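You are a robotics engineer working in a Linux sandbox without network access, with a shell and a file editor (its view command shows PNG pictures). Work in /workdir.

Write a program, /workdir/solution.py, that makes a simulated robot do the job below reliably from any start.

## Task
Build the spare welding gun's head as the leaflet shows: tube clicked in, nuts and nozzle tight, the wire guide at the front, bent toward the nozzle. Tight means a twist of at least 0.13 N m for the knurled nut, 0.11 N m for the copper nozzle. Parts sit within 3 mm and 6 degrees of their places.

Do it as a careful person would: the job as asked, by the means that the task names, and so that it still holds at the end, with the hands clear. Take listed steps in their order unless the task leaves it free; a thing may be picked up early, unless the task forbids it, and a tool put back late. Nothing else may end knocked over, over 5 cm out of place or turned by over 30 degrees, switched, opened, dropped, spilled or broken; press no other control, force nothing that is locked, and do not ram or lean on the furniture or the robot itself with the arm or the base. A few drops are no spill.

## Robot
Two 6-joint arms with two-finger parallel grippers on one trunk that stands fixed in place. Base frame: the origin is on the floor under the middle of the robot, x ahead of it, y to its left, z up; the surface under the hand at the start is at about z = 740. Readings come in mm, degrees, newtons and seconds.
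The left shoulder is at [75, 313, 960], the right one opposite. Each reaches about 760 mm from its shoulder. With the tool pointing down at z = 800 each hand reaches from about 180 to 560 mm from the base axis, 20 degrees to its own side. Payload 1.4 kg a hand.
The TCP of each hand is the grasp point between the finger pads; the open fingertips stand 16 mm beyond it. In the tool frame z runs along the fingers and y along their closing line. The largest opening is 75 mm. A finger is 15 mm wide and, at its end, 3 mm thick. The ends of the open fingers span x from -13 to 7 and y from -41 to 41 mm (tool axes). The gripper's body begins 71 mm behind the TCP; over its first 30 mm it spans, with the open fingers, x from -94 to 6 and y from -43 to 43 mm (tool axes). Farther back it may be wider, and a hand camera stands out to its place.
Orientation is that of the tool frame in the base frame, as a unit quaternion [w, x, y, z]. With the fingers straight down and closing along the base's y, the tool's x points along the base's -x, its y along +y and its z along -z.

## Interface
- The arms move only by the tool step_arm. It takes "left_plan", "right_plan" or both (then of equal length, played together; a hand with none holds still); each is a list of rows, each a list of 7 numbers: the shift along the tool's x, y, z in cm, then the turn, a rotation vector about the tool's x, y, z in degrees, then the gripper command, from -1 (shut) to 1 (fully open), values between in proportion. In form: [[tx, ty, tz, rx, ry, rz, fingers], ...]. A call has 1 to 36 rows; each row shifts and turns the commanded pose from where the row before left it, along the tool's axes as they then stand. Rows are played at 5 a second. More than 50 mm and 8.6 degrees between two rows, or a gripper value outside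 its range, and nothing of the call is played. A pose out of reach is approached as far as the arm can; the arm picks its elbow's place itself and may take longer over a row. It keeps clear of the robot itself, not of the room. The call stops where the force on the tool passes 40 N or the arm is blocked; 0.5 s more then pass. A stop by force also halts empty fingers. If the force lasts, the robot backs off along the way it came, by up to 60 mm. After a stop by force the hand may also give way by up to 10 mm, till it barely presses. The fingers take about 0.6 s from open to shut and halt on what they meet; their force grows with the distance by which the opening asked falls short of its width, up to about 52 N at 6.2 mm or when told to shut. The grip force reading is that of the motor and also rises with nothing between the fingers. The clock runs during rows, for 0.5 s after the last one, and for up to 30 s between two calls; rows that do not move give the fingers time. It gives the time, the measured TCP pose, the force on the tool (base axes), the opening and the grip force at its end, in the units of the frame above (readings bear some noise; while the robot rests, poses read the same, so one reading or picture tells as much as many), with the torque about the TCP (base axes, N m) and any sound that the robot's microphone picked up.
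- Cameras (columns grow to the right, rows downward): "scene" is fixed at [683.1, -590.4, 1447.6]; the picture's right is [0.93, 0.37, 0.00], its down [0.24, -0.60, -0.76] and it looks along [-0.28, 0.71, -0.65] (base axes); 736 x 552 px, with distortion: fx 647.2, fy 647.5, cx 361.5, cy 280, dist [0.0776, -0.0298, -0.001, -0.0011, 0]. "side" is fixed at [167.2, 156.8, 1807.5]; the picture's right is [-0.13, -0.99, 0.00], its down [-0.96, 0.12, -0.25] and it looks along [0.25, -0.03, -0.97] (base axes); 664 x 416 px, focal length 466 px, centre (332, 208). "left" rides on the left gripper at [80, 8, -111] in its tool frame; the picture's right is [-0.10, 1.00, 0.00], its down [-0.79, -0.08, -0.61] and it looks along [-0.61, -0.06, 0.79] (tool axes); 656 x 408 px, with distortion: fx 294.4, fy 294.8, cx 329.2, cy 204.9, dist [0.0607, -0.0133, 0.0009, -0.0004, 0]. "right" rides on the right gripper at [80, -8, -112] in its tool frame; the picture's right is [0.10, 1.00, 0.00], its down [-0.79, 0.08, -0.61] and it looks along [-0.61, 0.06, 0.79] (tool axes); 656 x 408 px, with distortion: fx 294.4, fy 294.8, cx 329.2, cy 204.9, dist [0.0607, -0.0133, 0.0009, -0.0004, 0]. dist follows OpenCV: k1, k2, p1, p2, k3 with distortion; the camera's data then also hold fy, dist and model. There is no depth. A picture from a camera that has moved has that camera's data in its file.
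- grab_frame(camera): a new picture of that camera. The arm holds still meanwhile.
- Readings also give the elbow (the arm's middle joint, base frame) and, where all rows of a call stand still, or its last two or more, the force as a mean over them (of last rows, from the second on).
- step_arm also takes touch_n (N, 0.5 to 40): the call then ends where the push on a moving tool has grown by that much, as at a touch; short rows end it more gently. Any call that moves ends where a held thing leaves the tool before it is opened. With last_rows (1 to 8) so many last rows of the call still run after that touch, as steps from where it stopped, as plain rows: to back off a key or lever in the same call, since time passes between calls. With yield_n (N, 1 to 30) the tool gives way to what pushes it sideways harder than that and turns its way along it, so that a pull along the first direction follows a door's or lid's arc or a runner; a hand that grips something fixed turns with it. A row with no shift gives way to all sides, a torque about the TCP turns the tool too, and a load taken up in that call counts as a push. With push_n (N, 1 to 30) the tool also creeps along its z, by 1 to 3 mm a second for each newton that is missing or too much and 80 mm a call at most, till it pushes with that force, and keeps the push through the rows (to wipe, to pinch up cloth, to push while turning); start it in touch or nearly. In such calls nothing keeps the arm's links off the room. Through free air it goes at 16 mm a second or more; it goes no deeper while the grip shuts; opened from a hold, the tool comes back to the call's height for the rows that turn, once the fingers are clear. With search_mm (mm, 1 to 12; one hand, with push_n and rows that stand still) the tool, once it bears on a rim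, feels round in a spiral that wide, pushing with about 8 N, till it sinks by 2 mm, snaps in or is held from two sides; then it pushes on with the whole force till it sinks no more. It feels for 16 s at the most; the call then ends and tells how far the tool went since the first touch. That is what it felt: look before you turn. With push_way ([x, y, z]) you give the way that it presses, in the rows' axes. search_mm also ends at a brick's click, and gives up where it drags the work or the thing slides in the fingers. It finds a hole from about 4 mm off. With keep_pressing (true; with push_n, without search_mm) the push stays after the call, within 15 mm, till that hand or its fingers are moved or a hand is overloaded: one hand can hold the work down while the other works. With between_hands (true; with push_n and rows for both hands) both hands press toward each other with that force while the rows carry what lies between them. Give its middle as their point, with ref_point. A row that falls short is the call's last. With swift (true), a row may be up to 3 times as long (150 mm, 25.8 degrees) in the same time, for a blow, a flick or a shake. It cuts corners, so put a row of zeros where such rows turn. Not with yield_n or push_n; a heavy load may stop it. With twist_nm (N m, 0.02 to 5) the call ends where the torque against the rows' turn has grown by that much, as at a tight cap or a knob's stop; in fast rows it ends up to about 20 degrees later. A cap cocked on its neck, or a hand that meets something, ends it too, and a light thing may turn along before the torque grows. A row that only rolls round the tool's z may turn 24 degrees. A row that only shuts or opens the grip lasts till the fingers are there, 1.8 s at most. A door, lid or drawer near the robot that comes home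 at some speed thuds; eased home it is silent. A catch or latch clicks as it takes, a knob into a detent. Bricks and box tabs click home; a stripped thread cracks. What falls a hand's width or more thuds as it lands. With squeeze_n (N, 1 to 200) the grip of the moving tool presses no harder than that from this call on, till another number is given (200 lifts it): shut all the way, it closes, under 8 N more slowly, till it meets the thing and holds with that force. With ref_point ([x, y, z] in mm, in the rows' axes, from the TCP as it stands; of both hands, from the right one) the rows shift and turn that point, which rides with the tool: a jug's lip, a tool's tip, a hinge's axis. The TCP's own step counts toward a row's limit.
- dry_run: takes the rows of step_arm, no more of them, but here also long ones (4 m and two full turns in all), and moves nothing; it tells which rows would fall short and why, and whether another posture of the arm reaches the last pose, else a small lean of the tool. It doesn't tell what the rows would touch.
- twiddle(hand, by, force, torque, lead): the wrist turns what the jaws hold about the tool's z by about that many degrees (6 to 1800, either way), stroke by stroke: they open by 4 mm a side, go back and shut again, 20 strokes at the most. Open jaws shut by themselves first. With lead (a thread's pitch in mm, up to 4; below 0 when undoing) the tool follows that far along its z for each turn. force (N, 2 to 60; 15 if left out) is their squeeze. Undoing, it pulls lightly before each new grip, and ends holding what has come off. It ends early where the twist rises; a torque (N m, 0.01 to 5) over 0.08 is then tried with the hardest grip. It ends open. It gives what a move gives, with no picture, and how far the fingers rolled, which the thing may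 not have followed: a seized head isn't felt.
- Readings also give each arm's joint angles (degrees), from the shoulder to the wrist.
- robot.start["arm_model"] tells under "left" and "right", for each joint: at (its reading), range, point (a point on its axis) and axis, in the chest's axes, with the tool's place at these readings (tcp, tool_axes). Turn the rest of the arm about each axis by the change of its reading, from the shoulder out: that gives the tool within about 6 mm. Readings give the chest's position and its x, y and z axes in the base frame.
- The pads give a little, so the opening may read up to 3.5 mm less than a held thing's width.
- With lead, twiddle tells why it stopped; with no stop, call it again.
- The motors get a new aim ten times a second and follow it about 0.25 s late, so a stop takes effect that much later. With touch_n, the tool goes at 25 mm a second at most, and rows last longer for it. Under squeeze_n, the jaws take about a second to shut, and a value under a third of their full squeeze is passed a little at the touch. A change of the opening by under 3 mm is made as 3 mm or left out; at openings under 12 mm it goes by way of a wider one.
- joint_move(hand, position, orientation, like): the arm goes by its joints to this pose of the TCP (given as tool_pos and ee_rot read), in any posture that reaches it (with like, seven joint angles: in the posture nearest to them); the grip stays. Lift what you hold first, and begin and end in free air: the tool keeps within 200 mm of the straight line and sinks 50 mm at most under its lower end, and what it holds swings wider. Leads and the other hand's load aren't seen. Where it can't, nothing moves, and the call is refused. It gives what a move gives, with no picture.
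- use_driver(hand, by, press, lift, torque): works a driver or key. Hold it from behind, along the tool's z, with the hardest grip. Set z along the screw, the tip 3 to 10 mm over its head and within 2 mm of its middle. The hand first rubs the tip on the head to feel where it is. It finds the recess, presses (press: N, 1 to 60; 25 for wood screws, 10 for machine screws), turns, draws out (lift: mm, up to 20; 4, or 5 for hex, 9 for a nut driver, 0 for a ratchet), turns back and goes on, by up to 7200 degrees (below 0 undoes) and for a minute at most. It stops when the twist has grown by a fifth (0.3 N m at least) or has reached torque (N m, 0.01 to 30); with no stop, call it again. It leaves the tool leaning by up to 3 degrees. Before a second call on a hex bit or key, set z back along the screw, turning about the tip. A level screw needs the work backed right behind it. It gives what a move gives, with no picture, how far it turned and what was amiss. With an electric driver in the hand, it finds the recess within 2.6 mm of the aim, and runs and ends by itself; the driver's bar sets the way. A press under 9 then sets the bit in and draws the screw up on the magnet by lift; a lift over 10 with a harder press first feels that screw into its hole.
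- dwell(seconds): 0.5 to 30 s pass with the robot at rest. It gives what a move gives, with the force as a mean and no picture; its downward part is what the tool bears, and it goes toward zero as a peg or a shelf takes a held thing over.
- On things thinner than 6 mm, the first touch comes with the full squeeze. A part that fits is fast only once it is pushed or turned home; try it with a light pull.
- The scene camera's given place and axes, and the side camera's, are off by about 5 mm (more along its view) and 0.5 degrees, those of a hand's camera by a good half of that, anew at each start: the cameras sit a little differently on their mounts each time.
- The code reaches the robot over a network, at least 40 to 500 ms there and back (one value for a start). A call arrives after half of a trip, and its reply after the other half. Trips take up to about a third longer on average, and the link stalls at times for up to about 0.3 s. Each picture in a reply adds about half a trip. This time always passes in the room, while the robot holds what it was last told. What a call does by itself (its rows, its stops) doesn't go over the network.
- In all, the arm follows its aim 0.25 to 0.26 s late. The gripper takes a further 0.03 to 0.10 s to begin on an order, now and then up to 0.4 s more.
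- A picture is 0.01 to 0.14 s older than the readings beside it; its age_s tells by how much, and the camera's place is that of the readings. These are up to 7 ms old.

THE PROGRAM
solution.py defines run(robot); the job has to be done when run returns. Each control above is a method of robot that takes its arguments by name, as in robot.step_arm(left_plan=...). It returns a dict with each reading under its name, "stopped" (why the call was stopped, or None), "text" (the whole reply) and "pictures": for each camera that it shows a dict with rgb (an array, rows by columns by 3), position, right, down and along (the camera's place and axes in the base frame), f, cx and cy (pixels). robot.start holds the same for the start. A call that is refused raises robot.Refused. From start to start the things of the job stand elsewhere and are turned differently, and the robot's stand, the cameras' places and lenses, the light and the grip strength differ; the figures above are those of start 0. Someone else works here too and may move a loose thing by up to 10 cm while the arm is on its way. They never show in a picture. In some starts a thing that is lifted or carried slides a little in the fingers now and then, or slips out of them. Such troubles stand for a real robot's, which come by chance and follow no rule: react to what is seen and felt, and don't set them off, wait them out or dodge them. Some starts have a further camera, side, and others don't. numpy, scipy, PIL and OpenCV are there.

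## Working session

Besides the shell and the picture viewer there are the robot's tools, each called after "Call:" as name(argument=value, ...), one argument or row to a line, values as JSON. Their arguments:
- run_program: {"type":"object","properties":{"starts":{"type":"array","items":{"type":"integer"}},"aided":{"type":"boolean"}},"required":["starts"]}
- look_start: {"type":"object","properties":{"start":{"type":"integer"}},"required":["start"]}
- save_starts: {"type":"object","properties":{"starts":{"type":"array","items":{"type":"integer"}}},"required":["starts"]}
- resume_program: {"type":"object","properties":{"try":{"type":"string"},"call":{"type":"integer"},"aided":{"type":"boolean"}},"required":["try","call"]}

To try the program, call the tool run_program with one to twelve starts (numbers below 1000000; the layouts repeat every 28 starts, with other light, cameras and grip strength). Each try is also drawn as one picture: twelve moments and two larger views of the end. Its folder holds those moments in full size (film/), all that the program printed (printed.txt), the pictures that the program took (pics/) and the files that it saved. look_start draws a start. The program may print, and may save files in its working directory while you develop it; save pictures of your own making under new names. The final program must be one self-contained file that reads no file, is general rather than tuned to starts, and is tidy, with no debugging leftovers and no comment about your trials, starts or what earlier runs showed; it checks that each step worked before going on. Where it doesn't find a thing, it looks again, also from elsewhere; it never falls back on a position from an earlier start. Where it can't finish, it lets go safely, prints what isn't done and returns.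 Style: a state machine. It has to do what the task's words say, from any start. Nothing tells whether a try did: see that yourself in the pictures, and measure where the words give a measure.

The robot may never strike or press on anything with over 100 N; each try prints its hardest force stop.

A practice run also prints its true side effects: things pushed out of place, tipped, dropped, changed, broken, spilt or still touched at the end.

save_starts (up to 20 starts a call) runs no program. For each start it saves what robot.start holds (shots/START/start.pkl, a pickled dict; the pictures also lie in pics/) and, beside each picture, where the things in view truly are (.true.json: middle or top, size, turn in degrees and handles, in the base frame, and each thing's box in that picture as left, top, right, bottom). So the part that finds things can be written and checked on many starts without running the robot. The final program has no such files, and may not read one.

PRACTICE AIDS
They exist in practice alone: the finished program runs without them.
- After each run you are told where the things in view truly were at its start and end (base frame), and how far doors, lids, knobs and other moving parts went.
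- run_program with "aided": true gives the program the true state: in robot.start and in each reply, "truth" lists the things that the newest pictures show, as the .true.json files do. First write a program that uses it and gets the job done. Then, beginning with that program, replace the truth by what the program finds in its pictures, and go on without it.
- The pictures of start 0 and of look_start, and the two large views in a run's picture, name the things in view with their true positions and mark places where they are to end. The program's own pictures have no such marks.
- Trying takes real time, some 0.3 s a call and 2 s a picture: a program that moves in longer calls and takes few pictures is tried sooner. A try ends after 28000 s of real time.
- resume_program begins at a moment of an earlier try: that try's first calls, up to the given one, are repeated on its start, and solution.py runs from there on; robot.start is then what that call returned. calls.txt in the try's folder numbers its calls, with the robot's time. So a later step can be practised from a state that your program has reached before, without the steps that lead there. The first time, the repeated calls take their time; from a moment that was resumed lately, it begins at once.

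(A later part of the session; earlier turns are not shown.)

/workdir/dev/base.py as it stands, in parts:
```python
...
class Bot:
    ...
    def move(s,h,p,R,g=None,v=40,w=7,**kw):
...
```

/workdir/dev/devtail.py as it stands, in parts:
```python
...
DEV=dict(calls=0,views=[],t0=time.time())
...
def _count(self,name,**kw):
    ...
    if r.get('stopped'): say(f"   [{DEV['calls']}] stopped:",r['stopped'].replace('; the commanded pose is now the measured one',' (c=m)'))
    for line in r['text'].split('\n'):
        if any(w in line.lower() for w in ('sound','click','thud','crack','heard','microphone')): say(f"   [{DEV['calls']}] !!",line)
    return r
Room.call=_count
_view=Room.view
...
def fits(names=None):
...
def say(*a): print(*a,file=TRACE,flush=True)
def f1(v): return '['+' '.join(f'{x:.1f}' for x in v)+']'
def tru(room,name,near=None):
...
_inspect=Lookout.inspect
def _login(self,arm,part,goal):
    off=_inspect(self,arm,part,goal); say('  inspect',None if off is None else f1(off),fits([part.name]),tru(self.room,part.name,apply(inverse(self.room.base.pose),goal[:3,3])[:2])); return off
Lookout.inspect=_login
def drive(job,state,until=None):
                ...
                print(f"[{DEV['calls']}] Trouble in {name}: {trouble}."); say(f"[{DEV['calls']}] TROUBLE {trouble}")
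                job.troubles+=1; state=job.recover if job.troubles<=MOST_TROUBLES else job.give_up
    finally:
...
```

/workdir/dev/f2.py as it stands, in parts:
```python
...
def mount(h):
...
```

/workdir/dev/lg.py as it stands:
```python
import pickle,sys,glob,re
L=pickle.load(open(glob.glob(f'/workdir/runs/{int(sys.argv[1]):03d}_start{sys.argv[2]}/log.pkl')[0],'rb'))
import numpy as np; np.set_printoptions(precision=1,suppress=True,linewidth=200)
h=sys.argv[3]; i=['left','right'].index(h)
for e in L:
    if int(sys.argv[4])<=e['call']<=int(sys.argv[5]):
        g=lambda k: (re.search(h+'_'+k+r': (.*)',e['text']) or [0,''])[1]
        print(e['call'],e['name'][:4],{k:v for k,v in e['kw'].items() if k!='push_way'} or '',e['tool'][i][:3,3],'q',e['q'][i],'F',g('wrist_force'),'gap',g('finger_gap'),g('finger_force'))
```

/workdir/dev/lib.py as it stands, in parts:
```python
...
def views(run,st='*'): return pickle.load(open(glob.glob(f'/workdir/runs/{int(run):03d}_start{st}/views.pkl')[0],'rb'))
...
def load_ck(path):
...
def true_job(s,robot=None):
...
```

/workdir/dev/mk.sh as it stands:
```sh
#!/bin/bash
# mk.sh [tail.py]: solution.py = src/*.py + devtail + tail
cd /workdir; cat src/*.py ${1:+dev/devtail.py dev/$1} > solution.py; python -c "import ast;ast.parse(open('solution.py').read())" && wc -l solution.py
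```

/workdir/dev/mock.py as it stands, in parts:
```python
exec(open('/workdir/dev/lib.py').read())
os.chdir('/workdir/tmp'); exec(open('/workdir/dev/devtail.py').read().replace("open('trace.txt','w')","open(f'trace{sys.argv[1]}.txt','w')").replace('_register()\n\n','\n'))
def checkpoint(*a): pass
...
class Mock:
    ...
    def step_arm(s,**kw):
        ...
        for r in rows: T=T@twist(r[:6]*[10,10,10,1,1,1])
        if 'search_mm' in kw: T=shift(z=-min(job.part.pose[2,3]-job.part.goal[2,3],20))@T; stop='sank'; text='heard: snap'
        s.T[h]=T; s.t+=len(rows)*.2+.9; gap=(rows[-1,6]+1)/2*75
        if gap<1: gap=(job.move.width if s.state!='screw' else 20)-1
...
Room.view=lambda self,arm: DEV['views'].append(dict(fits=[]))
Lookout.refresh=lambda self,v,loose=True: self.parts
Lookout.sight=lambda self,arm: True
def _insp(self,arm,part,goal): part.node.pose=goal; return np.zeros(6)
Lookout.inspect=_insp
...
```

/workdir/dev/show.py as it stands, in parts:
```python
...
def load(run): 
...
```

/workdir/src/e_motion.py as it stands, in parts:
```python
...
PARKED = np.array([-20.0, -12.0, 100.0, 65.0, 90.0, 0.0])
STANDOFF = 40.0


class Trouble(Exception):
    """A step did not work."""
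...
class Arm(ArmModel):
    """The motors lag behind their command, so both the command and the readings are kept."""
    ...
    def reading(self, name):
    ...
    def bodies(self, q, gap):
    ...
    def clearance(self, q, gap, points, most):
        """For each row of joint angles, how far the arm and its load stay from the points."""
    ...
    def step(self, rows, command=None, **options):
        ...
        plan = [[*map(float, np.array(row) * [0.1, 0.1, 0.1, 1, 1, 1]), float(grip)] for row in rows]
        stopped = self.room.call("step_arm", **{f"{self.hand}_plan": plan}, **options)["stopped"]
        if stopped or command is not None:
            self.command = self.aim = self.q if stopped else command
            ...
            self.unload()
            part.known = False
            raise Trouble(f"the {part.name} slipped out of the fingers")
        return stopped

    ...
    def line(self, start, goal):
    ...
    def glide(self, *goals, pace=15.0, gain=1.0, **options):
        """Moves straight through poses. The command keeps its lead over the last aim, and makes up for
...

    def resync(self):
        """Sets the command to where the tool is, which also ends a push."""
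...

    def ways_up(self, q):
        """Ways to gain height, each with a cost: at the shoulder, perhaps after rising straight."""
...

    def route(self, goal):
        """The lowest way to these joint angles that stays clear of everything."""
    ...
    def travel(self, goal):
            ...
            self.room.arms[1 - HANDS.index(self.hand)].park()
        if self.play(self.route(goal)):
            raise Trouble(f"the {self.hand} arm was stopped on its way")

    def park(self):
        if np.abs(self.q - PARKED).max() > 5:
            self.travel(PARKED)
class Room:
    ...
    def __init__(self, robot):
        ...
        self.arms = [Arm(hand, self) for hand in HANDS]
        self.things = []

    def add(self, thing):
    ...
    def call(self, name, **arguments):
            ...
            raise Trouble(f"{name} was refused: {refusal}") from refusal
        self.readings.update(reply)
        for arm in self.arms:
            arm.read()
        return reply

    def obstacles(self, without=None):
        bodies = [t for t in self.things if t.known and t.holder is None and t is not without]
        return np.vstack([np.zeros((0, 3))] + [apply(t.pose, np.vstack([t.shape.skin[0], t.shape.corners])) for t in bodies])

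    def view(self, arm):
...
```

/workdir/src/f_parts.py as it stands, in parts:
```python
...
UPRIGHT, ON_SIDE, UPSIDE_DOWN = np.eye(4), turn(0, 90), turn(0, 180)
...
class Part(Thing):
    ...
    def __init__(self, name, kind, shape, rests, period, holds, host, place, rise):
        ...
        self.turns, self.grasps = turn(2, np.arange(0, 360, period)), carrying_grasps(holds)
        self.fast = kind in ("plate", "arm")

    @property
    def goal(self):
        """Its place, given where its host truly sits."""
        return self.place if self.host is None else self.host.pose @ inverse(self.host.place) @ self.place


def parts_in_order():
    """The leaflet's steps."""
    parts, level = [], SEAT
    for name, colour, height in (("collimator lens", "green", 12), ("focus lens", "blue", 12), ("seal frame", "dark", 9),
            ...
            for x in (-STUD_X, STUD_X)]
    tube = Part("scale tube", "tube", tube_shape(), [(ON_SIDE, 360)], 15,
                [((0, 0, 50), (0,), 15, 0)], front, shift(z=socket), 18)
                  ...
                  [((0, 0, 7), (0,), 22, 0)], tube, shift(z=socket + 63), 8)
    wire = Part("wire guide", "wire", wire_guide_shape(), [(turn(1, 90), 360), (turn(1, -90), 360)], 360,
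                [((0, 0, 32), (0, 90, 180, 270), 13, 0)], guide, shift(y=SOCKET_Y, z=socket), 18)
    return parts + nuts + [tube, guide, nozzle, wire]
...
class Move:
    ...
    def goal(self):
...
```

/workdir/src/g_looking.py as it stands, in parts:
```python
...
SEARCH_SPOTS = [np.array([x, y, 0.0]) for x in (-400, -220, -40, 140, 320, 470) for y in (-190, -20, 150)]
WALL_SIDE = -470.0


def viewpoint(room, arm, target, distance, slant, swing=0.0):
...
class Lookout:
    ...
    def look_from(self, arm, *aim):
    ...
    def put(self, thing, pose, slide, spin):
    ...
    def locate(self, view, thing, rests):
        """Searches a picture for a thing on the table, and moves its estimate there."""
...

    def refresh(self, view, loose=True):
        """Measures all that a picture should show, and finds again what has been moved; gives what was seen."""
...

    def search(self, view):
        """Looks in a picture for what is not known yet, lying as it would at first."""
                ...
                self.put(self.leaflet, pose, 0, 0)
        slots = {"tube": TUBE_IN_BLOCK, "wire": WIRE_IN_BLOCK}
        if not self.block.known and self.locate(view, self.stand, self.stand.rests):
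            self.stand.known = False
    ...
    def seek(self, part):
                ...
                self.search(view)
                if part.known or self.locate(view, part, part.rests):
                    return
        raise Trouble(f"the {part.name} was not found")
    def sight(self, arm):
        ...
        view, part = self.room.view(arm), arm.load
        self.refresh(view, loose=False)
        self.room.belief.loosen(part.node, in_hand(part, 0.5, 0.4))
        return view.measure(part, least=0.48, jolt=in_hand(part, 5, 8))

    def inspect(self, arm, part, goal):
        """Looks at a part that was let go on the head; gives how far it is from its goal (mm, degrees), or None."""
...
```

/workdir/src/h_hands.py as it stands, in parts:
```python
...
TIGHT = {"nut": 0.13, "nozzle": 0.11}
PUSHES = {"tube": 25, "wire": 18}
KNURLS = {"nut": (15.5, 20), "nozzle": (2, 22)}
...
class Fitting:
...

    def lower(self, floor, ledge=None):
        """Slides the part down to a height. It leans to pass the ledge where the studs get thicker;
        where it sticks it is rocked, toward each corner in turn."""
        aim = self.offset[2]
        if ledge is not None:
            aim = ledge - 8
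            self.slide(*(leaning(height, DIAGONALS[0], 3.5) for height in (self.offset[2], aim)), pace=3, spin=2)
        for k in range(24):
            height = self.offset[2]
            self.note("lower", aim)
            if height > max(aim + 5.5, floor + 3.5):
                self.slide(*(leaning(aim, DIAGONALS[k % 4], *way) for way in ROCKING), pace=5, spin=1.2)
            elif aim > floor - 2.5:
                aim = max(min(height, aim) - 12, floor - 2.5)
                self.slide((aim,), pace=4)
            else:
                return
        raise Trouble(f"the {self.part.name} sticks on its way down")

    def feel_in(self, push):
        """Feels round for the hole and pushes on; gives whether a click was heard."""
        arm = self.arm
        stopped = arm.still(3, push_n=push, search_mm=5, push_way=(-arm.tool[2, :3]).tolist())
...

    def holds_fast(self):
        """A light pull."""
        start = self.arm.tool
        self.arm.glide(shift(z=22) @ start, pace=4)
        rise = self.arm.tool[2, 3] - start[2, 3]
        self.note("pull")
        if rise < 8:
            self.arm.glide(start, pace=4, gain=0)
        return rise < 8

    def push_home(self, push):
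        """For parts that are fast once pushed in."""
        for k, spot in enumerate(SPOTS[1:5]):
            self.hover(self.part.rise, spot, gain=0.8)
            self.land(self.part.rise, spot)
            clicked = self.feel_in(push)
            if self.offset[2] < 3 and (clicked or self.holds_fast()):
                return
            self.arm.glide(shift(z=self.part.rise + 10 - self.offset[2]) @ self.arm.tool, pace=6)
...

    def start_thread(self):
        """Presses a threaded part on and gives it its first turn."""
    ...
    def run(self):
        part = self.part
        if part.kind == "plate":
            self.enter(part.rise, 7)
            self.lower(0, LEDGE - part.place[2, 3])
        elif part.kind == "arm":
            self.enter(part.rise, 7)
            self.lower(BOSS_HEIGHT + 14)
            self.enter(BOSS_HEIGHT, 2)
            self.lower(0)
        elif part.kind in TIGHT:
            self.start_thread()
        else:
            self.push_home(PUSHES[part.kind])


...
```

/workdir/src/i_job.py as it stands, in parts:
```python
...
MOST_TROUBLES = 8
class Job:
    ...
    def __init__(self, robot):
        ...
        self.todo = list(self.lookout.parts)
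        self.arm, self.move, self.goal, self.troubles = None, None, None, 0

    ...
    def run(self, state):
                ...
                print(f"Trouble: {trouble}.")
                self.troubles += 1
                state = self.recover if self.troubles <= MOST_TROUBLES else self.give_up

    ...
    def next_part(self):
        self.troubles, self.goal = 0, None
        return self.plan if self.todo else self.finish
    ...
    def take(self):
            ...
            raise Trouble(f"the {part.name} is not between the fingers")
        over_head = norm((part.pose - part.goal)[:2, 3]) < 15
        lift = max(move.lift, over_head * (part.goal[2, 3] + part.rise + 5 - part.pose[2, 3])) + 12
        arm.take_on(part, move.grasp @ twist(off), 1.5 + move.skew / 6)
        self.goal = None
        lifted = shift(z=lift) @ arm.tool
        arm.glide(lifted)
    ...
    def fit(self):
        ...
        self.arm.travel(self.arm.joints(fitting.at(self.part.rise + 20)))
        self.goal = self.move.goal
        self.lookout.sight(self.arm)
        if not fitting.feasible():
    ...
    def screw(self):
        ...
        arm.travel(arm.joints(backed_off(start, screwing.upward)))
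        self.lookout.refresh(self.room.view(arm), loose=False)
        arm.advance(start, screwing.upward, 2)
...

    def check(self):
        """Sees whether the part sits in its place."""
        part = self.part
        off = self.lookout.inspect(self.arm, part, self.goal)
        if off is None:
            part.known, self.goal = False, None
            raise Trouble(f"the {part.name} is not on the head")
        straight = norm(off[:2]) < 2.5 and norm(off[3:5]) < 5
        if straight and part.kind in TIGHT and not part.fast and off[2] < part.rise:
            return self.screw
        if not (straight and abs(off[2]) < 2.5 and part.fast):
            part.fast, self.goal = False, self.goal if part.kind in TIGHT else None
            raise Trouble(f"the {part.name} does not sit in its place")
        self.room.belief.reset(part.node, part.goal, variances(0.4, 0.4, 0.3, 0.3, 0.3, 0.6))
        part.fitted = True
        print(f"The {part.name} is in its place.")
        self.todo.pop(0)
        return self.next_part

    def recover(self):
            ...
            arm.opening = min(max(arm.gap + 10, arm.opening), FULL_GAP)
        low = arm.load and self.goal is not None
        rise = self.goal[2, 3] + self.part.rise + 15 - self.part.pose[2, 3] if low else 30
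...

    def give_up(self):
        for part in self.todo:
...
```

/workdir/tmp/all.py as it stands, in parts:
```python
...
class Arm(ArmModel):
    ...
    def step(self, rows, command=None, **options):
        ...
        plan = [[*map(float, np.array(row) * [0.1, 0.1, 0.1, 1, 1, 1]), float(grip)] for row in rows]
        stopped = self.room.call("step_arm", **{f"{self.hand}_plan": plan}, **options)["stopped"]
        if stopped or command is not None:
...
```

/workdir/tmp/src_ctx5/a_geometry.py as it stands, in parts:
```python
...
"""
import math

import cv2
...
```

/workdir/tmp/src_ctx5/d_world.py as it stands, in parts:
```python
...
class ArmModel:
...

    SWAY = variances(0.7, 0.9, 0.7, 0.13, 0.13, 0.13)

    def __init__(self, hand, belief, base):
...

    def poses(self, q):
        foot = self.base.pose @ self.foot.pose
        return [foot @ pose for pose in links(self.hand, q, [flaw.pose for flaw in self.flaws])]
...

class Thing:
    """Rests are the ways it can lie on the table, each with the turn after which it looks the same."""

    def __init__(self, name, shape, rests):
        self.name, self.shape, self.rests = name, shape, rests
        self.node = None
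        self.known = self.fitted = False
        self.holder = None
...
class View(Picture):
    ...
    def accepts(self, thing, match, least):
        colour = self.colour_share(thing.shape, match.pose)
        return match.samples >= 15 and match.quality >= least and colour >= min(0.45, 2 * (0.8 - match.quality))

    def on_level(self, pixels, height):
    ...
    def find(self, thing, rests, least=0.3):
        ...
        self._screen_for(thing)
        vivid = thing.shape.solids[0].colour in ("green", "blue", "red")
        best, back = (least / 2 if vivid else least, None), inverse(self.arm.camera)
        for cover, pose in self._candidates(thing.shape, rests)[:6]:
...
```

View /workdir/tmp/a.png

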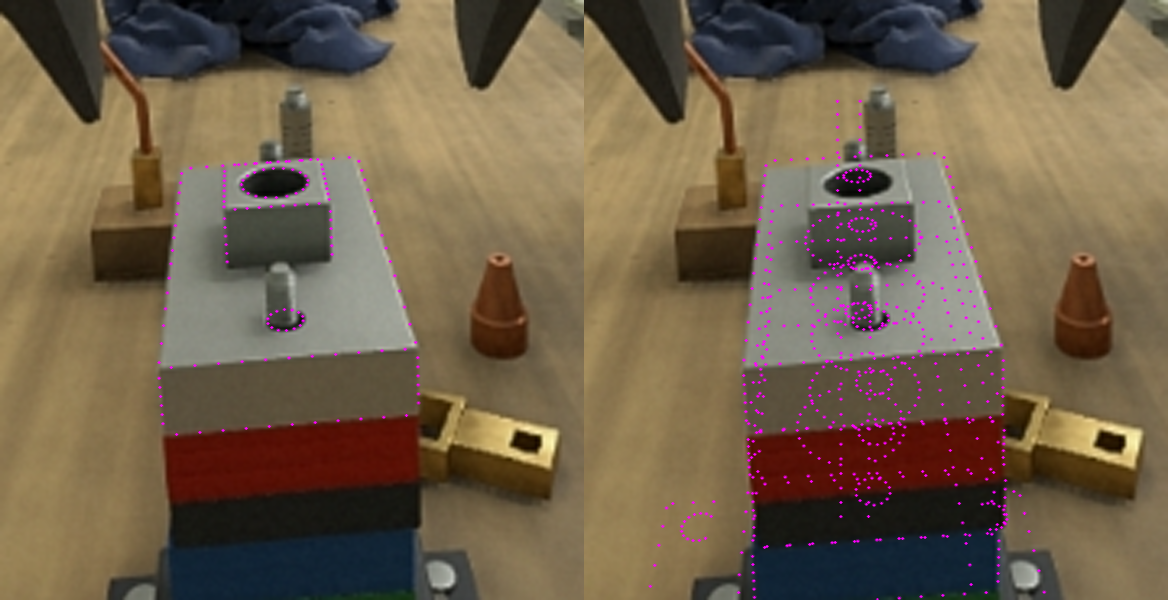

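```bash
cd /workdir; python dev/lg.py 35 14 left 156 170 | cut -c1-150; python - <<'E'
exec(open('/workdir/dev/lib.py').read())
V=views(35,14)
for i in (42,43,44): 
    v=V[i]; print(i,v['call'],v['data'].get('age_s'),v['data']['position'],v['readings']['left_tool_pos'],v['readings']['t'],[(f[0][:4],bool(f[2]),round(float(f[3]),2),f[7][:3].round(0)) for f in v['fits']])
L=pickle.load(open('/workdir/runs/035_start14/log.pkl','rb'))
print([e['text'] for e in L if e['call']==164][0][:600])
# first-fit offsets in all inspect views
import re
for st in (0,3,21,14):
    V=views(35,st); T=open(f'/workdir/runs/035_start{st}/trace.txt').read()
    print(st,[tuple(V[int(i)]['fits'][0][7][:3].round(0).astype(int).tolist()) for i in re.findall(r'inspect .*? v(\d+)',T)][:13])
E
```

```text
156 grab {'camera': 'left'} [-12.1   0.5 168.4] q [ 35.1  56.   41.   53.5  57.7 -46.9] F  gap  
157 step  [-11.4  -0.5 160.7] q [ 35.2  55.4  44.   50.9  57.8 -46.9] F [3.3, -1.0, -0.8] gap 39.4 28.7
158 step  [-14.7  -0.9 155.4] q [ 34.8  48.3  59.7  37.8  57.5 -47.1] F [1.4, -1.2, 0.1] gap 39.4 27.8
159 step  [-13.6  -2.1 152.5] q [ 34.9  45.4  66.8  30.5  57.5 -46.1] F [3.6, -2.5, -1.0] gap 39.4 27.5
160 step  [-12.7   0.4 148.1] q [ 35.   54.4  49.   46.5  57.8 -46.7] F [-9.6, 6.7, -2.1] gap 39.4 28.5
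161 step  [ -9.6  -2.5 148.7] q [ 37.3  52.   52.5  44.   64.2 -46.7] F [5.1, -0.2, 1.5] gap 39.4 28.0
162 step  [ -7.    6.5 143.2] q [ 35.3  69.5  19.9  64.6  58.3 -46.2] F [-1.8, 1.8, 0.9] gap 39.4 28.8
163 step  [-31.3   1.3 178.1] q [ 33.6  65.9  18.2  71.8  58.6 -47.3] F [-0.1, -1.6, -1.9] gap 57.4 0.0
164 grab {'camera': 'left'} [-31.3   1.3 178.1] q [ 33.6  65.9  18.2  71.8  58.6 -47.3] F  gap  
165 join {'hand': 'left', 'position': [499.00000000000006, -62.599999999999966, 927.7999999999998], 'orientation': [0.2309309619620175, 0.653804541658
166 step  [-31.4  -3.  174.8] q [ 33.7  65.2  20.5  71.7  58.6 -47.3] F [-9.8, 6.8, -3.9] gap 57.4 0.0
167 step  [-36.6  -7.9 205.2] q [ 33.5  61.3  21.1  73.6  58.6 -47.5] F [1.4, -0.9, 0.9] gap 67.6 0.0
168 step  [-472.4 -180.4  305.2] q [-20.5 -12.1 100.1  65.2  89.6  -0.7] F [2.2, 0.5, 1.9] gap 67.6 0.0
169 step  [-472.4 -180.5  305. ] q [-20.5 -12.1 100.2  65.2  89.6  -0.7] F [1.1, 0.4, 1.1] gap 67.6 0.0
170 grab {'camera': 'right'} [-472.4 -180.5  305. ] q [-20.5 -12.1 100.2  65.2  89.6  -0.7] F  gap  
42 156 0.039 [503.9  51.9 949.3] [496.9, -82.6, 920.7] 257.4 [('gun', True, 0.87, array([ 0.,  1., -0.])), ('focu', True, 0.89, array([-0.,  0., -0.])), ('seal', True, 0.86, array([-0.,  0.,  0.])), ('cove', True, 0.86, array([ 0.,  0., -0.])), ('fron', True, 0.87, array([ 0., -0., -0.]))]
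43 164 0.051 [506.1  68.6 969. ] [499.0, -62.6, 927.8] 279.4 [('gun', False, 0.29, array([ 1.,  2., -1.])), ('coll', True, 0.84, array([-3., -1., -1.])), ('focu', False, 0.57, array([-2., -0.,  1.])), ('seal', False, 0.63, array([-1.,  0.,  1.])), ('cove', True, 0.84, array([-1.,  1.,  1.])), ('fron', True, 0.87, array([  0.,   1., -13.]))]
44 170 0.026 [ 513.1 -227.4  949.9] [319.1, 396.1, 1052.0] 296.4 [('gun', True, 0.73, array([-2., -1., -0.])), ('coll', True, 0.89, array([0., 0., 0.])), ('focu', True, 0.86, array([-0., -0.,  0.])), ('seal', True, 0.78, array([1., 0., 1.])), ('cove', False, 0.66, array([-0.,  0.,  0.])), ('fron', False, 0.46, array([ 0., -0.,  1.])), ('knur', True, 0.87, array([-0.,  0., -0.])), ('knur', True, 0.84, array([ 0., -0., -0.]))]
taken
0 [(-2, 1, 2), (-2, 1, 1), (-1, 1, 1), (-1, 0, 0), (-1, 1, 0), (-1, 1, 0), (1, 0, 1), (-1, 1, -1), (0, 0, 0), (0, 0, 0), (-1, 0, 1), (-1, 0, 0)]
3 [(-2, 1, 0), (-1, 1, 1), (-1, 1, 0), (-1, 1, 0), (-2, 1, 0), (-1, 0, 0), (1, 0, 0), (-2, 1, 0), (1, 2, 1), (2, -1, 0)]
21 [(-2, 2, 1), (-2, 1, 1), (-1, 1, 0), (-1, 1, 0), (0, 0, 0), (-2, 1, 1), (1, 0, 0), (-1, 1, 0), (1, 0, 0), (0, -1, 0), (-2, -2, -1), (-1, 1, 0), (0, 0, 0)]
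14 [(0, 0, 1), (-1, 0, 0), (0, 0, 0), (-2, -1, 0), (1, 2, -1)]
```

```bash
cd /workdir; python - <<'E'
exec(open('/workdir/dev/lib.py').read())
import re
L=pickle.load(open('/workdir/runs/035_start14/log.pkl','rb'))
for k,e in enumerate(L):
    if 160<=e['call']<=167 and e['name']=='step_arm': print(e['call'],re.search('left_joint angles: (.*)',e['text'])[1],e['q'][0].round(1),'cmd',L[k+1]['cmd'][0].round(1),e['text'][e['text'].find('chest axes'):].split('\n')[1:])
job=load_ck('/workdir/runs/035_start14/ck_4.pkl'); a=job.room.arms[0]
print([untwist(f.pose).round(1) for f in a.flaws]); 
for f in a.flaws: print(np.sqrt(np.diag(job.room.belief.cov)[f.span]).round(2))
V=views(35,14); p=Picture(V[43]['data']); f=V[43]['fits'][-1]
cam=shift(z=127)@inverse(f[1]); print('true cam',cam[:3,3])
q=[e for e in L if e['call']==164][0]['q'][0]; pred=a.poses(q)[-1]@a.mount.pose; print('pred',pred[:3,3],untwist(inverse(pred)@cam).round(1), untwist(inverse(pred)@turn(2,180)@cam).round(1))
E
```

```text
160 [35.0, 54.4, 0.0, 49.0, 46.5, 57.7, -46.7] [ 35.   54.4  49.   46.5  57.8 -46.7] cmd [ 35.3  54.6  48.1  46.3  57.7 -46.8] []
161 [37.3, 52.1, 0.0, 52.3, 44.2, 64.3, -46.8] [ 37.3  52.   52.5  44.   64.2 -46.7] cmd [ 38.1  52.   51.9  43.5  64.4 -45.1] []
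162 [35.3, 70.6, 0.0, 17.4, 66.0, 58.3, -46.3] [ 35.3  69.5  19.9  64.6  58.3 -46.2] cmd [ 35.8  71.9  13.1  68.5  59.3 -45. ] []
163 [33.6, 67.0, 0.0, 16.1, 72.9, 58.6, -47.4] [ 33.6  65.9  18.2  71.8  58.6 -47.3] cmd [ 33.5  69.8   9.6  75.4  58.4 -47.5] []
166 [33.7, 65.0, 0.0, 20.9, 71.6, 58.6, -47.3] [ 33.7  65.2  20.5  71.7  58.6 -47.3] cmd [ 33.6  65.9  18.2  71.8  58.6 -47.3] []
167 [33.5, 61.2, 0.0, 21.2, 73.5, 58.6, -47.5] [ 33.5  61.3  21.1  73.6  58.6 -47.5] cmd [ 33.6  66.1  11.5  78.4  58.6 -47.3] []
[array([-0.1,  0. , -0.2, -0. ,  0. ,  0.5]), array([-0. ,  0. , -0.8, -0.1,  0.1,  0. ]), array([-0.1,  0. ,  0.4,  0.1,  0.1, -0.1]), array([ 0.3,  0. , -0.5, -0. ,  3.8,  0.1]), array([ 0.4,  0.1, -0.2, -0.1,  0. ,  0. ]), array([ 0.2,  0. , -0.2,  0.1, -0. ,  0.7]), array([ 0.1,  0. , -0. ,  0. ,  0. , -0. ])]
[0.68 0.39 1.17 0.14 0.15 0.68]
[0.69 0.39 1.03 0.12 0.44 0.14]
[0.69 0.39 0.87 0.12 0.46 0.09]
[0.66 0.39 1.06 0.15 0.36 0.14]
[0.66 0.38 1.04 0.26 0.13 0.15]
[0.63 0.37 1.04 0.12 0.12 0.31]
[0.7  0.9  0.7  0.13 0.13 0.13]
true cam [-165.      3.59  229.57]
pred [-164.1     7.94  221.12] [-4.5  7.9 -2.9 -1.2  0.2  3.1] [  5.9  97.9 314.5   2.9 173.  -47. ]
```

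```bash
cd /workdir; rm -rf tmp/src_ctx6; cp -r src tmp/src_ctx6; python - <<'E'
def sub(f,a,b,n=1):
    s=open('src/'+f).read(); assert s.count(a)>=1,(f,a); open('src/'+f,'w').write(s.replace(a,b) if n==0 else s.replace(a,b,n))
def between(f,a,b,new):
    s=open('src/'+f).read(); i=s.index(a); j=s.index(b,i); open('src/'+f,'w').write(s[:i]+new+s[j:])

# ---- world
sub('d_world.py','''class Thing:
    """Rests''','''class Thing:
    """Rests''')
sub('d_world.py','''        self.name, self.shape, self.rests = name, shape, rests
''','''        self.name, self.shape, self.rests = name, shape, rests
        self.vivid = shape.solids[0].colour in ("green", "blue", "red")
''')
sub('d_world.py','''        colour = self.colour_share(thing.shape, match.pose)
        return match.samples >= 15 and match.quality >= least and colour >= min(0.45, 2 * (0.8 - match.quality))
''','''        """Clear edges make up for a dull colour."""
        colour = 0.4 if thing.vivid else min(0.45, 2 * (0.8 - match.quality))
        return match.samples >= 15 and match.quality >= least and self.colour_share(thing.shape, match.pose) >= colour

    def likeliest(self, thing, poses):
        """The pose near which the thing fits best; the first one is favoured."""
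        self._screen_for(thing)
        back, spread = inverse(self.arm.camera), self.spread(thing.chain())[1]
        matches = [Match(self, thing.shape, back @ pose, spread) for pose in poses]
        merits = [match.quality * self.accepts(thing, match, 0.5) for match in matches]
        return poses[np.argmax(merits + 0.06 * (np.arange(len(poses)) == 0))]
''')
sub('d_world.py','''        vivid = thing.shape.solids[0].colour in ("green", "blue", "red")
        best, back = (least / 2 if vivid else least, None)''','''        best, back = (least / 2 if thing.vivid else least, None)''')
sub('d_world.py','''    SWAY = variances(0.7, 0.9, 0.7, 0.13, 0.13, 0.13)
''','''    SWAY, PLAY = variances(0.7, 0.9, 0.7, 0.13, 0.13, 0.13), variances(3, 3, 3, 1.2, 1.2, 1.2)
''')
sub('d_world.py','''    def poses(self, q):
        foot =''','''    def doubt(self):
        """Allows for a joint that has gone through its play."""
        self.belief.loosen(self.flaws[-1], self.PLAY)

    def poses(self, q):
        foot =''')

# ---- motion
sub('e_motion.py','''STANDOFF = 40.0
''','''STANDOFF = 40.0
STIFFNESS = np.array([80, 80, 80, 10, 10, 10]) * 1000 * RAD ** 2
TRUNK = np.array([(x, y, z) for x, z in ((170, 830), (170, 873), (110, 873)) for y in range(-430, 431, 20)], float)
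''')
sub('e_motion.py','''        stopped = self.room.call("step_arm", **{f"{self.hand}_plan": plan}, **options)["stopped"]
''','''        reply = self.room.call("step_arm", **{f"{self.hand}_plan": plan}, **options)
        stopped = reply["stopped"] or ("out of reach" if "out of reach" in reply["text"] else None)
''')
between('e_motion.py','    def resync(self):','    def ways_up','''    def press(self, point, forces):
        """Bears down on a point of the load with each force (N) in turn, until it clicks, and eases off again.
        The command leads by as much as the soft joints yield, so the hand keeps its place and its lean."""
        rest, aim, clicks = self.command, self.aim, self.room.clicks
        heights = apply(self.poses(self.q + 0.01 * np.eye(7, 6))[-1], apply(inverse(self.tool), point))[:, 2]
        give = (heights[6] - heights[:6]) / 0.01 / STIFFNESS
        for force in forces:
            if self.play([np.clip(rest + force * give, *JOINT_RANGE.T)], 14, 3) or self.room.clicks > clicks:
                break
        self.play([rest], 25, 5)
        self.aim = aim
        return self.room.clicks > clicks

    def resync(self):
        """Sets the command to where the tool is, if the robot lets it."""
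        T = arm_foot(self.hand) @ links(self.hand, self.q)[-1]
        with contextlib.suppress(Trouble):
            self.room.call("joint_move", hand=self.hand, position=T[:3, 3].tolist(),
                           orientation=np.roll(Rotation.from_matrix(T[:3, :3]).as_quat(), 1).tolist(),
                           like=np.insert(self.q, 2, 0).tolist())
            self.command = self.aim = self.q

''')
sub('a_geometry.py','import math\n','import contextlib\nimport math\n')
sub('e_motion.py','''        if self.play(self.route(goal)):
            raise Trouble(f"the {self.hand} arm was stopped on its way")
''','''        self.play(self.route(goal))
        if norm((self.tool - self.poses(goal)[-1])[:3, 3]) > 30:
            self.resync()
            raise Trouble(f"the {self.hand} arm did not get to its goal")
''')
sub('e_motion.py','''        self.things = []
''','''        self.things, self.clicks = [], 0
''')
sub('e_motion.py','''        self.readings.update(reply)
''','''        self.readings.update(reply)
        heard = reply["text"].partition("heard:")[2]
        self.clicks += "snap" in heard or "click" in heard
''')
sub('e_motion.py','''        return np.vstack([np.zeros((0, 3))] + [apply(t.pose, np.vstack([t.shape.skin[0], t.shape.corners])) for t in bodies])
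''','''        points = [apply(t.pose, np.vstack([t.shape.skin[0], t.shape.corners])) for t in bodies]
        return np.vstack([apply(self.base.pose, TRUNK)] + points)
''')

# ---- parts
sub('f_parts.py','''        self.fast = kind in ("plate", "arm")
''','''        self.fast = kind in ("plate", "arm", "wire")
''')
sub('f_parts.py','''self.host.pose @ inverse(self.host.place) @ self.place
''','''self.host.pose @ inverse(self.host.place) @ self.place

    @property
    def over_head(self):
        return norm((self.pose - self.goal)[:2, 3]) < 40 and self.pose[2, 3] > SEAT - 10
''')
sub('f_parts.py','tube_shape(), [(ON_SIDE, 360)], 15','tube_shape(), [(ON_SIDE, 360), (UPRIGHT, 1)], 15')
sub('f_parts.py','[(turn(1, 90), 360), (turn(1, -90), 360)], 360,','\n                [(turn(1, 90), 360), (turn(1, -90), 360), (UPRIGHT, 360)], 360,')
sub('f_parts.py','wire_guide_shape(), \n','wire_guide_shape(),\n')

# ---- looking
between('g_looking.py','    def refresh(self','    def search(self','''    def measure_head(self, view):
        """Measures the gun and the parts on it; if few of them are where they should be, the arm is doubted."""
        showing = {thing: view.showing(thing) for thing in [self.gun] + self.parts if thing.fitted and thing.known}
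        head = [thing for thing in sorted(showing, key=showing.get, reverse=True) if showing[thing] >= 25]
        missed = [thing for thing in head if not view.measure(thing)]
        if sum(map(showing.get, missed)) > 40 + 0.4 * sum(map(showing.get, head)):
            view.arm.doubt()
            for thing in missed:
                view.measure(thing, least=0.68)

    def refresh(self, view):
        """Measures all that a picture should show, and finds again what has been moved; gives the parts seen."""
        self.measure_head(view)
        seen = []
        for part in self.parts:
            showing = view.showing(part) if part.known and not part.holder and not part.fitted else 0
            if showing >= 25 and view.measure(part, jolt=on_table(part.pose, 4, 6)):
                seen.append(part)
            elif showing > 40 and part.shape.height(part.pose) < 4:
                self.locate(view, part, part.rests[:1])
        return seen

''')
sub('g_looking.py','''        part.known = False
        for aim in aims:''','''        in_block = [(shift(z=TUBE_IN_BLOCK[2]), part.rests[-1][1])] * (part.kind in SLOTS)
        part.known = False
        for aim in aims:''')
sub('g_looking.py','self.locate(view, part, part.rests):\n                    return','self.locate(view, part, part.rests + in_block):\n                    return')
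sub('g_looking.py','''        slots = {"tube": TUBE_IN_BLOCK, "wire": WIRE_IN_BLOCK}
''','')
sub('g_looking.py','slots','SLOTS',0)
sub('g_looking.py','WALL_SIDE = -470.0\n','WALL_SIDE = -470.0\nSLOTS = {"tube": TUBE_IN_BLOCK, "wire": WIRE_IN_BLOCK}\n')
sub('g_looking.py','''        self.refresh(view, loose=False)
        self.room.belief.loosen''','''        self.measure_head(view)
        self.room.belief.loosen''')
s=open('src/g_looking.py').read(); i=s.index('    def inspect(self')
open('src/g_looking.py','w').write(s[:i]+'''    def inspect(self, arm, part):
        """Looks from several sides for a part that was let go over the head.
        For each look that shows it, gives how far it is from its goal (mm, degrees)."""
        belief, doubt = self.room.belief, variances(0.8, 0.8, 1.4, 1, 1, 1)
        for swing in (None, 0, 40, -40):
            belief.reset(part.node, part.goal, doubt)
            part.known = True
            view = self.room.view(arm) if swing is None else self.look_from(arm, part.goal[:3, 3], 200, 70, swing)
            if view:
                self.measure_head(view)
                belief.reset(part.node, view.likeliest(part, shift(z=np.arange(0, part.rise + 1, 4.5)) @ part.goal), doubt)
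                if view.measure(part, least=0.6, jolt=variances(1.5, 1.5, 1, 4, 4, 3)):
                    yield untwist(inverse(part.goal) @ part.pose)
''')

# ---- hands
sub('h_hands.py','PUSHES = {"tube": 25, "wire": 18}','PUSHES = (10, 16, 22, 28)')
between('h_hands.py','    def lower(self','    def holds_fast','''    def lower(self, floor, ledge=None):
        """Slides the part down to a height. It leans to pass the ledge where the studs get thicker;
        where it sticks it is rocked, toward each corner in turn."""
        aim, straight = self.offset[2], True
        if ledge is not None:
            aim = ledge - 8
            self.slide(*(leaning(height, DIAGONALS[0], 3.5) for height in (self.offset[2], aim)), pace=3, spin=2)
        for k in range(24):
            height = self.offset[2]
            self.note("lower", aim)
            if height > max(aim + 6, floor + 7.5) and straight or height > max(aim + 6, floor + 9):
                self.slide(*(leaning(aim, DIAGONALS[k % 4], *way) for way in ROCKING), pace=5, spin=1.2)
                straight = False
            elif aim > floor - 7 or not straight:
                aim, straight = max(min(height, aim) - 12, floor - 7), True
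                self.slide((aim,), pace=4)
            else:
                self.slide((floor - 1,), pace=4)
                return
        raise Trouble(f"the {self.part.name} sticks on its way down")

''')
between('h_hands.py','    def holds_fast','    def start_thread','''    def holds_fast(self):
        """A light pull, which lifts a loose part out."""
        self.slide((22,), pace=4)
        self.note("pull")
        if self.offset[2] > 8:
            return False
        self.slide((0,), pace=4)
        return True

    def click_in(self):
        for _ in range(3):
            self.enter(self.part.rise, 7)
            self.lower(0)
            if self.arm.press(self.part.pose[:3, 3], PUSHES) or self.holds_fast():
                return
        raise Trouble(f"the {self.part.name} does not click in")

''')
sub('h_hands.py','''        elif part.kind in TIGHT:
            self.start_thread()
        else:
            self.push_home(PUSHES[part.kind])
''','''        elif part.kind == "tube":
            self.click_in()
        elif part.kind == "wire":
            self.enter(part.rise, 7)
            self.lower(0)
        else:
            self.start_thread()
''')

# ---- job
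sub('i_job.py','self.arm, self.move, self.goal, self.troubles = None, None, None, 0','self.arm, self.move, self.failed, self.troubles = None, None, None, 0')
sub('i_job.py','''                self.troubles += 1
''','''                self.failed, self.troubles = state, self.troubles + 1
''')
sub('i_job.py','self.troubles, self.goal = 0, None','self.troubles = 0')
sub('i_job.py','''        over_head = norm((part.pose - part.goal)[:2, 3]) < 15
        lift = max(move.lift, over_head *''','''        lift = max(move.lift, part.over_head *''')
sub('i_job.py','''        self.goal = None
        lifted''','''        lifted''')
sub('i_job.py','''        self.goal = self.move.goal
''','')
sub('i_job.py','self.lookout.refresh(self.room.view(arm), loose=False)','self.lookout.measure_head(self.room.view(arm))')
between('i_job.py','    def check(self):','        self.room.belief.reset(part.node, part.goal','''    def check(self):
        """Sees whether the part sits in its place, or ready to be screwed down."""
        part, last = self.part, None
        loose_thread = part.kind in TIGHT and not part.fast
        for off in self.lookout.inspect(self.arm, part):
            if norm(off[:2]) < 2.5 and norm(off[3:5]) < 5 and off[2] < (part.rise if loose_thread else 2.5):
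                break
            last = part.pose
        else:
            part.known, part.fast = last is not None, part.loose_fit
            if part.known:
                self.lookout.put(part, last, 1, 2)
            raise Trouble(f"the {part.name} does not sit in its place")
        if loose_thread:
            return self.screw
        if not part.fast:
            raise Trouble(f"the {part.name} is not fast")
''')
sub('f_parts.py','self.fast = kind in ("plate", "arm", "wire")','self.fast = self.loose_fit = kind in ("plate", "arm", "wire")')
between('i_job.py','        low = arm.load and self.goal','    def give_up','''        part = self.part
        rise = part.goal[2, 3] + part.rise + 15 - part.pose[2, 3] if arm.load and part.over_head else 30
        arm.glide(shift(z=max(rise, 10)) @ arm.tool, pace=8, gain=0)
        if arm.load:
            return self.set_down
        return self.check if part.over_head and self.failed != self.check else self.plan

''')
E
python - <<'E'
s=open('/workdir/dev/devtail.py').read()
a=s.index('def _login'); b=s.index('Lookout.inspect=_login')
s=s[:a]+'''def _login(self,arm,part):
    for off in _inspect(self,arm,part):
        say('  inspect',f1(off),'v%d q%.2f c%.2f'%(len(DEV['views'])-1,*DEV['views'][-1]['fits'][-1][3:5]),tru(self.room,part.name,apply(inverse(self.room.base.pose),part.goal[:3,3])[:2])); yield off
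'''+s[b:]
s=s.replace("job.troubles+=1; state=job.recover if job.troubles<=MOST_TROUBLES else job.give_up","job.failed=state; job.troubles+=1; state=job.recover if job.troubles<=DEV.get('most',MOST_TROUBLES) else job.give_up")
s=s.replace("    for line in r['text'].split('\\n'):\n","    for line in r['text'].split('\\n'):\n        if 'out of reach' in line: say(f\"   [{DEV['calls']}] !!\",line[-110:])\n")
s+='''
_play=Arm.play
_press=Arm.press
def _logp(self,point,forces):
    t0=self.tool
    def play(*a,**k):
        r=_play(self,*a,**k); d=untwist(self.tool@inverse(t0)); say(f"  [{DEV['calls']}] press moved {f1(apply(self.tool@inverse(t0),point)-point)} rot {f1(d[3:])} dq {f1(self.command-self.q)} F {f1(self.reading('wrist_force'))} gap {self.gap}"); return r
    self.play=play
    try: return _press(self,point,forces)
    finally: del self.play
Arm.press=_logp
_doubt=ArmModel.doubt
def _logd(self): say(f"  [{DEV['calls']}] DOUBT",fits()); _doubt(self)
ArmModel.doubt=_logd
'''
open('/workdir/dev/devtail.py','w').write(s)
s=open('/workdir/dev/mock.py').read()
s=s.replace("Lookout.refresh=lambda self,v,loose=True: self.parts","Lookout.refresh=lambda self,v: self.parts\nLookout.measure_head=lambda self,v: None")
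s=s.replace("def _insp(self,arm,part,goal): part.node.pose=goal; return np.zeros(6)","def _insp(self,arm,part): part.node.pose=part.goal; yield np.zeros(6)")
s=s.replace("        if 'search_mm' in kw: T=shift(z=-min(job.part.pose[2,3]-job.part.goal[2,3],20))@T; stop='sank'; text='heard: snap'\n","        if job.todo and job.part.kind=='tube' and job.arm.load and job.part.pose[2,3]<70 and s.state=='fit' and job.part.over_head==False and norm(job.part.pose[:2,3])<30: text='heard: snap'\n")
open('/workdir/dev/mock.py','w').write(s)
E
python - <<'E'
exec(open('/workdir/dev/lib.py').read())
job=true_job(3); pts=apply(job.room.base.pose,TRUNK)
for h,q in ((1,[71,60,94,-57,130,-68]),(0,[70,62,92,-61,150,-85]),(1,[75,64,83,-48,145,-61]),(1,[60.2,96.1,21.3,-35.2,127,-46]),(0,PARKED)):
    a=job.room.arms[h]; print(h,[round(float(sh.clearance(P,pts,60)[0]),1) for sh,P in a.bodies(np.array([q],float),75)])
E
```

```text
1 [-1.1, 60.0, 60.0, 60.0, 4.8, -14.8]
0 [13.2, 60.0, 60.0, 60.0, 11.9, -10.0]
1 [-10.4, 60.0, 60.0, 60.0, -11.4, -8.4]
1 [60.0, 60.0, 60.0, 60.0, 60.0, 42.4]
0 [60.0, 60.0, 60.0, 60.0, 60.0, 60.0]
```

```bash
cd /workdir; python - <<'E'
s=open('src/h_hands.py').read()
s=s.replace("if height > max(aim + 6, floor + 7.5) and straight or height > max(aim + 6, floor + 9):","if height > max(aim + 6, floor + 8):")
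open('src/h_hands.py','w').write(s)
E
cat > dev/short.py <<'E'
DEV['most']=2
_frun=Fitting.run
def _frun2(self):
    _frun(self)
    if self.part.kind=='wire': say('wire click:',self.arm.press(self.part.pose[:3,3],PUSHES)); self.note('pressed')
Fitting.run=_frun2
def run(robot):
    job=Job(robot); job.todo=[p for p in job.todo if p.kind not in TIGHT]; drive(job,job.survey)
E
export OMP_NUM_THREADS=1; (python dev/mock.py 0 4 & python dev/mock.py 3 14; wait) 2>&1 | tail; grep -h press tmp/trace0.txt | head -8; dev/mk.sh short.py
```

```text
0 ['[199] Trouble in fit: the scale tube does not click in.', '[250] Trouble in fit: the scale tube does not click in.', '[300] Trouble in fit: the scale tube does not click in.', '[350] Trouble in fit: the scale tube does not click in.', '[400] Trouble in fit: the scale tube does not click in.', '[450] Trouble in fit: the scale tube does not click in.', '[500] Trouble in fit: the scale tube does not click in.', '[550] Trouble in fit: the scale tube does not click in.', '[600] Trouble in fit: the scale tube does not click in.', 'Not done: scale tube.', 'Not done: guide arm.', 'Not done: copper nozzle.', 'Not done: wire guide.', 'end: calls 606 t=1198.5999999999956 real=61 todo 4']
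3 ['[199] Trouble in fit: the scale tube does not click in.', '[250] Trouble in fit: the scale tube does not click in.', '[300] Trouble in fit: the scale tube does not click in.', '[350] Trouble in fit: the scale tube does not click in.', '[400] Trouble in fit: the scale tube does not click in.', '[450] Trouble in fit: the scale tube does not click in.', '[500] Trouble in fit: the scale tube does not click in.', '[550] Trouble in fit: the scale tube does not click in.', '[600] Trouble in fit: the scale tube does not click in.', 'Not done: scale tube.', 'Not done: guide arm.', 'Not done: copper nozzle.', 'Not done: wire guide.', 'end: calls 606 t=1198.5999999999954 real=69 todo 4']
14 ['[806] Trouble in fit: the scale tube does not click in.', '[856] Trouble in fit: the scale tube does not click in.', '[906] Trouble in fit: the scale tube does not click in.', '[956] Trouble in fit: the scale tube does not click in.', '[1006] Trouble in fit: the scale tube does not click in.', '[1056] Trouble in fit: the scale tube does not click in.', '[1106] Trouble in fit: the scale tube does not click in.', '[1156] Trouble in fit: the scale tube does not click in.', '[1206] Trouble in fit: the scale tube does not click in.', 'Not done: scale tube.', 'Not done: guide arm.', 'Not done: copper nozzle.', 'Not done: wire guide.', 'end: calls 1212 t=1163.1999999999937 real=139 todo 4']
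4 ['[804] Trouble in fit: the scale tube does not click in.', '[854] Trouble in fit: the scale tube does not click in.', '[904] Trouble in fit: the scale tube does not click in.', '[954] Trouble in fit: the scale tube does not click in.', '[1004] Trouble in fit: the scale tube does not click in.', '[1054] Trouble in fit: the scale tube does not click in.', '[1104] Trouble in fit: the scale tube does not click in.', '[1154] Trouble in fit: the scale tube does not click in.', '[1204] Trouble in fit: the scale tube does not click in.', 'Not done: scale tube.', 'Not done: guide arm.', 'Not done: copper nozzle.', 'Not done: wire guide.', 'end: calls 1210 t=1082.9999999999966 real=145 todo 4']
  [172] press moved [32.4 -37.8 -58.4] rot [-9.4 -8.1 -0.1] dq [0.0 -0.0 0.0 -0.0 0.0 -0.0] F [1.0 0.6 -0.3] gap 14.0
  [173] press moved [53.8 -62.9 -87.3] rot [-15.1 -12.9 -0.2] dq [0.0 -0.0 0.0 -0.0 0.0 -0.0] F [1.0 0.6 -0.3] gap 14.0
  [174] press moved [76.3 -89.2 -111.4] rot [-20.7 -17.8 -0.2] dq [0.0 -0.0 0.0 -0.0 0.0 -0.0] F [1.0 0.6 -0.3] gap 14.0
  [175] press moved [99.3 -116.3 -130.6] rot [-26.3 -22.6 -0.2] dq [0.0 -0.0 0.0 -0.0 0.0 -0.0] F [1.0 0.6 -0.3] gap 14.0
  [176] press moved [-0.0 0.0 -0.0] rot [0.0 -0.0 0.0] dq [0.0 -0.0 0.0 -0.0 0.0 -0.0] F [1.0 0.6 -0.3] gap 14.0
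  [183] press moved [32.4 -37.8 -58.4] rot [-9.4 -8.1 -0.1] dq [0.0 -0.0 0.0 -0.0 0.0 -0.0] F [1.0 0.6 -0.3] gap 14.0
  [184] press moved [53.8 -62.9 -87.3] rot [-15.1 -12.9 -0.2] dq [0.0 -0.0 0.0 -0.0 0.0 -0.0] F [1.0 0.6 -0.3] gap 14.0
  [185] press moved [76.3 -89.2 -111.4] rot [-20.7 -17.8 -0.2] dq [0.0 -0.0 0.0 -0.0 0.0 -0.0] F [1.0 0.6 -0.3] gap 14.0
2090 solution.py
```

```bash
cd /workdir; cat > dev/y6.py <<'E'
exec(open('/workdir/dev/lib.py').read())
import re
X=[];Y=[];Q=[]
for st in (0,3,21,14):
    L=pickle.load(open(f'/workdir/runs/035_start{st}/log.pkl','rb'))
    for k,e in enumerate(L[:360 if st!=14 else 160]):
        if e['name']!='step_arm' or 'stopped' in e['text'] or 'out of reach' in e['text'] or 'push_n' in e['kw']: continue
        for i,h in enumerate(HANDS):
            q=e['q'][i]; c=L[k+1]['cmd'][i]
            if np.abs(q-PARKED).max()<6 or q[2]<30: continue
            g=lambda key: np.array(eval(re.search(h+'_'+key+r': (.*)',e['text'])[1]))
            F,M=g('wrist_force'),g('moment'); T=links(h,q+0.01*np.eye(7,6))[-1]
            Jv=(T[:6,:3,3]-T[6,:3,3])/0.01/RAD/1000; Jw=Rotation.from_matrix(T[:6,:3,:3]@T[6,:3,:3].T).as_rotvec()/0.01/RAD
            X.append((c-q)*RAD); Y.append(-(Jv@F+Jw@M)); Q.append(q)
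X,Y=np.array(X),np.array(Y); print(len(X))
for j in range(6):
    A=np.c_[X[:,j],np.ones(len(X))]; k=np.linalg.lstsq(A,Y[:,j],rcond=None)[0]; r=Y[:,j]-A@k
    print(j,'K',k.round(2),'resid',r.std().round(3),'tau sd',Y[:,j].std().round(2),'dq range',(np.percentile(X[:,j],[0.5,50,99.5])/RAD).round(2))
E
python dev/y6.py
```

```text
956
0 K [43.85  0.05] resid 0.439 tau sd 0.46 dq range [-0.55  0.07  0.86]
1 K [-0.03 -0.11] resid 0.71 tau sd 0.71 dq range [-1.06  0.2   1.66]
2 K [25.88 -0.12] resid 1.036 tau sd 1.11 dq range [-3.56 -0.2   1.76]
3 K [-11.46  -0.18] resid 0.803 tau sd 0.83 dq range [-2.61 -0.05  3.71]
4 K [-1.72 -0.02] resid 0.138 tau sd 0.14 dq range [-0.9  -0.01  0.67]
5 K [8.18 0.03] resid 0.137 tau sd 0.15 dq range [-1.7  -0.03  1.75]
```

```bash
cd /workdir; cat > dev/kp.py <<'E'
import re
def run(robot):
    job=Job(robot); room=job.room; arm=room.arms[1]
    for xy,tilt in (((470,-350),35),((400,-340),25)):
        T=shift(*xy,60)@tool_axes(-5,tilt); arm.opening=0.0
        arm.travel(arm.joints(T)); arm.still(3)
        for k in range(30):
            z=arm.tool[2,3]; T=shift(z=-3)@T; arm.glide(T,gain=0,pace=2)
            if arm.tool[2,3]-T[2,3]>6 and k>6: break
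        arm.glide(shift(z=4)@T,gain=0,pace=2)
        q0=arm.q; rest=arm.command; t0=arm.tool; tip=np.array([-3,0,16.]); print('touch',q0.round(1),(rest-q0).round(1),arm.tool[:3,3].round(1))
        H=apply(arm.poses(arm.q+0.01*np.eye(7,6))[-1],tip)[:,2]; give=(H[6]-H[:6])/0.01/STIFFNESS; print('give',give.round(3))
        for F in (3,6,9,12,16,20,24,12,0):
            st=arm.play([rest+F*give],14,3)
            f,M=arm.reading('wrist_force'),arm.reading('moment'); P=links('right',arm.q+0.01*np.eye(7,6))[-1]
            Jv=(P[:6,:3,3]-P[6,:3,3])/0.01/RAD/1000; Jw=Rotation.from_matrix(P[:6,:3,:3]@P[6,:3,:3].T).as_rotvec()/0.01/RAD
            print(F,'F',f,'tau',(-(Jv@f+Jw@M))[1:4].round(2),'dq',(arm.command-arm.q)[1:4].round(1),'tip',(apply(arm.tool,tip)-apply(t0,tip)).round(1),'rot',untwist(arm.tool@inverse(t0))[4].round(1),st or '')
            if st: break
        arm.resync(); arm.glide(shift(z=50)@arm.tool)
E
dev/mk.sh kp.py
```

```text
2101 solution.py
```

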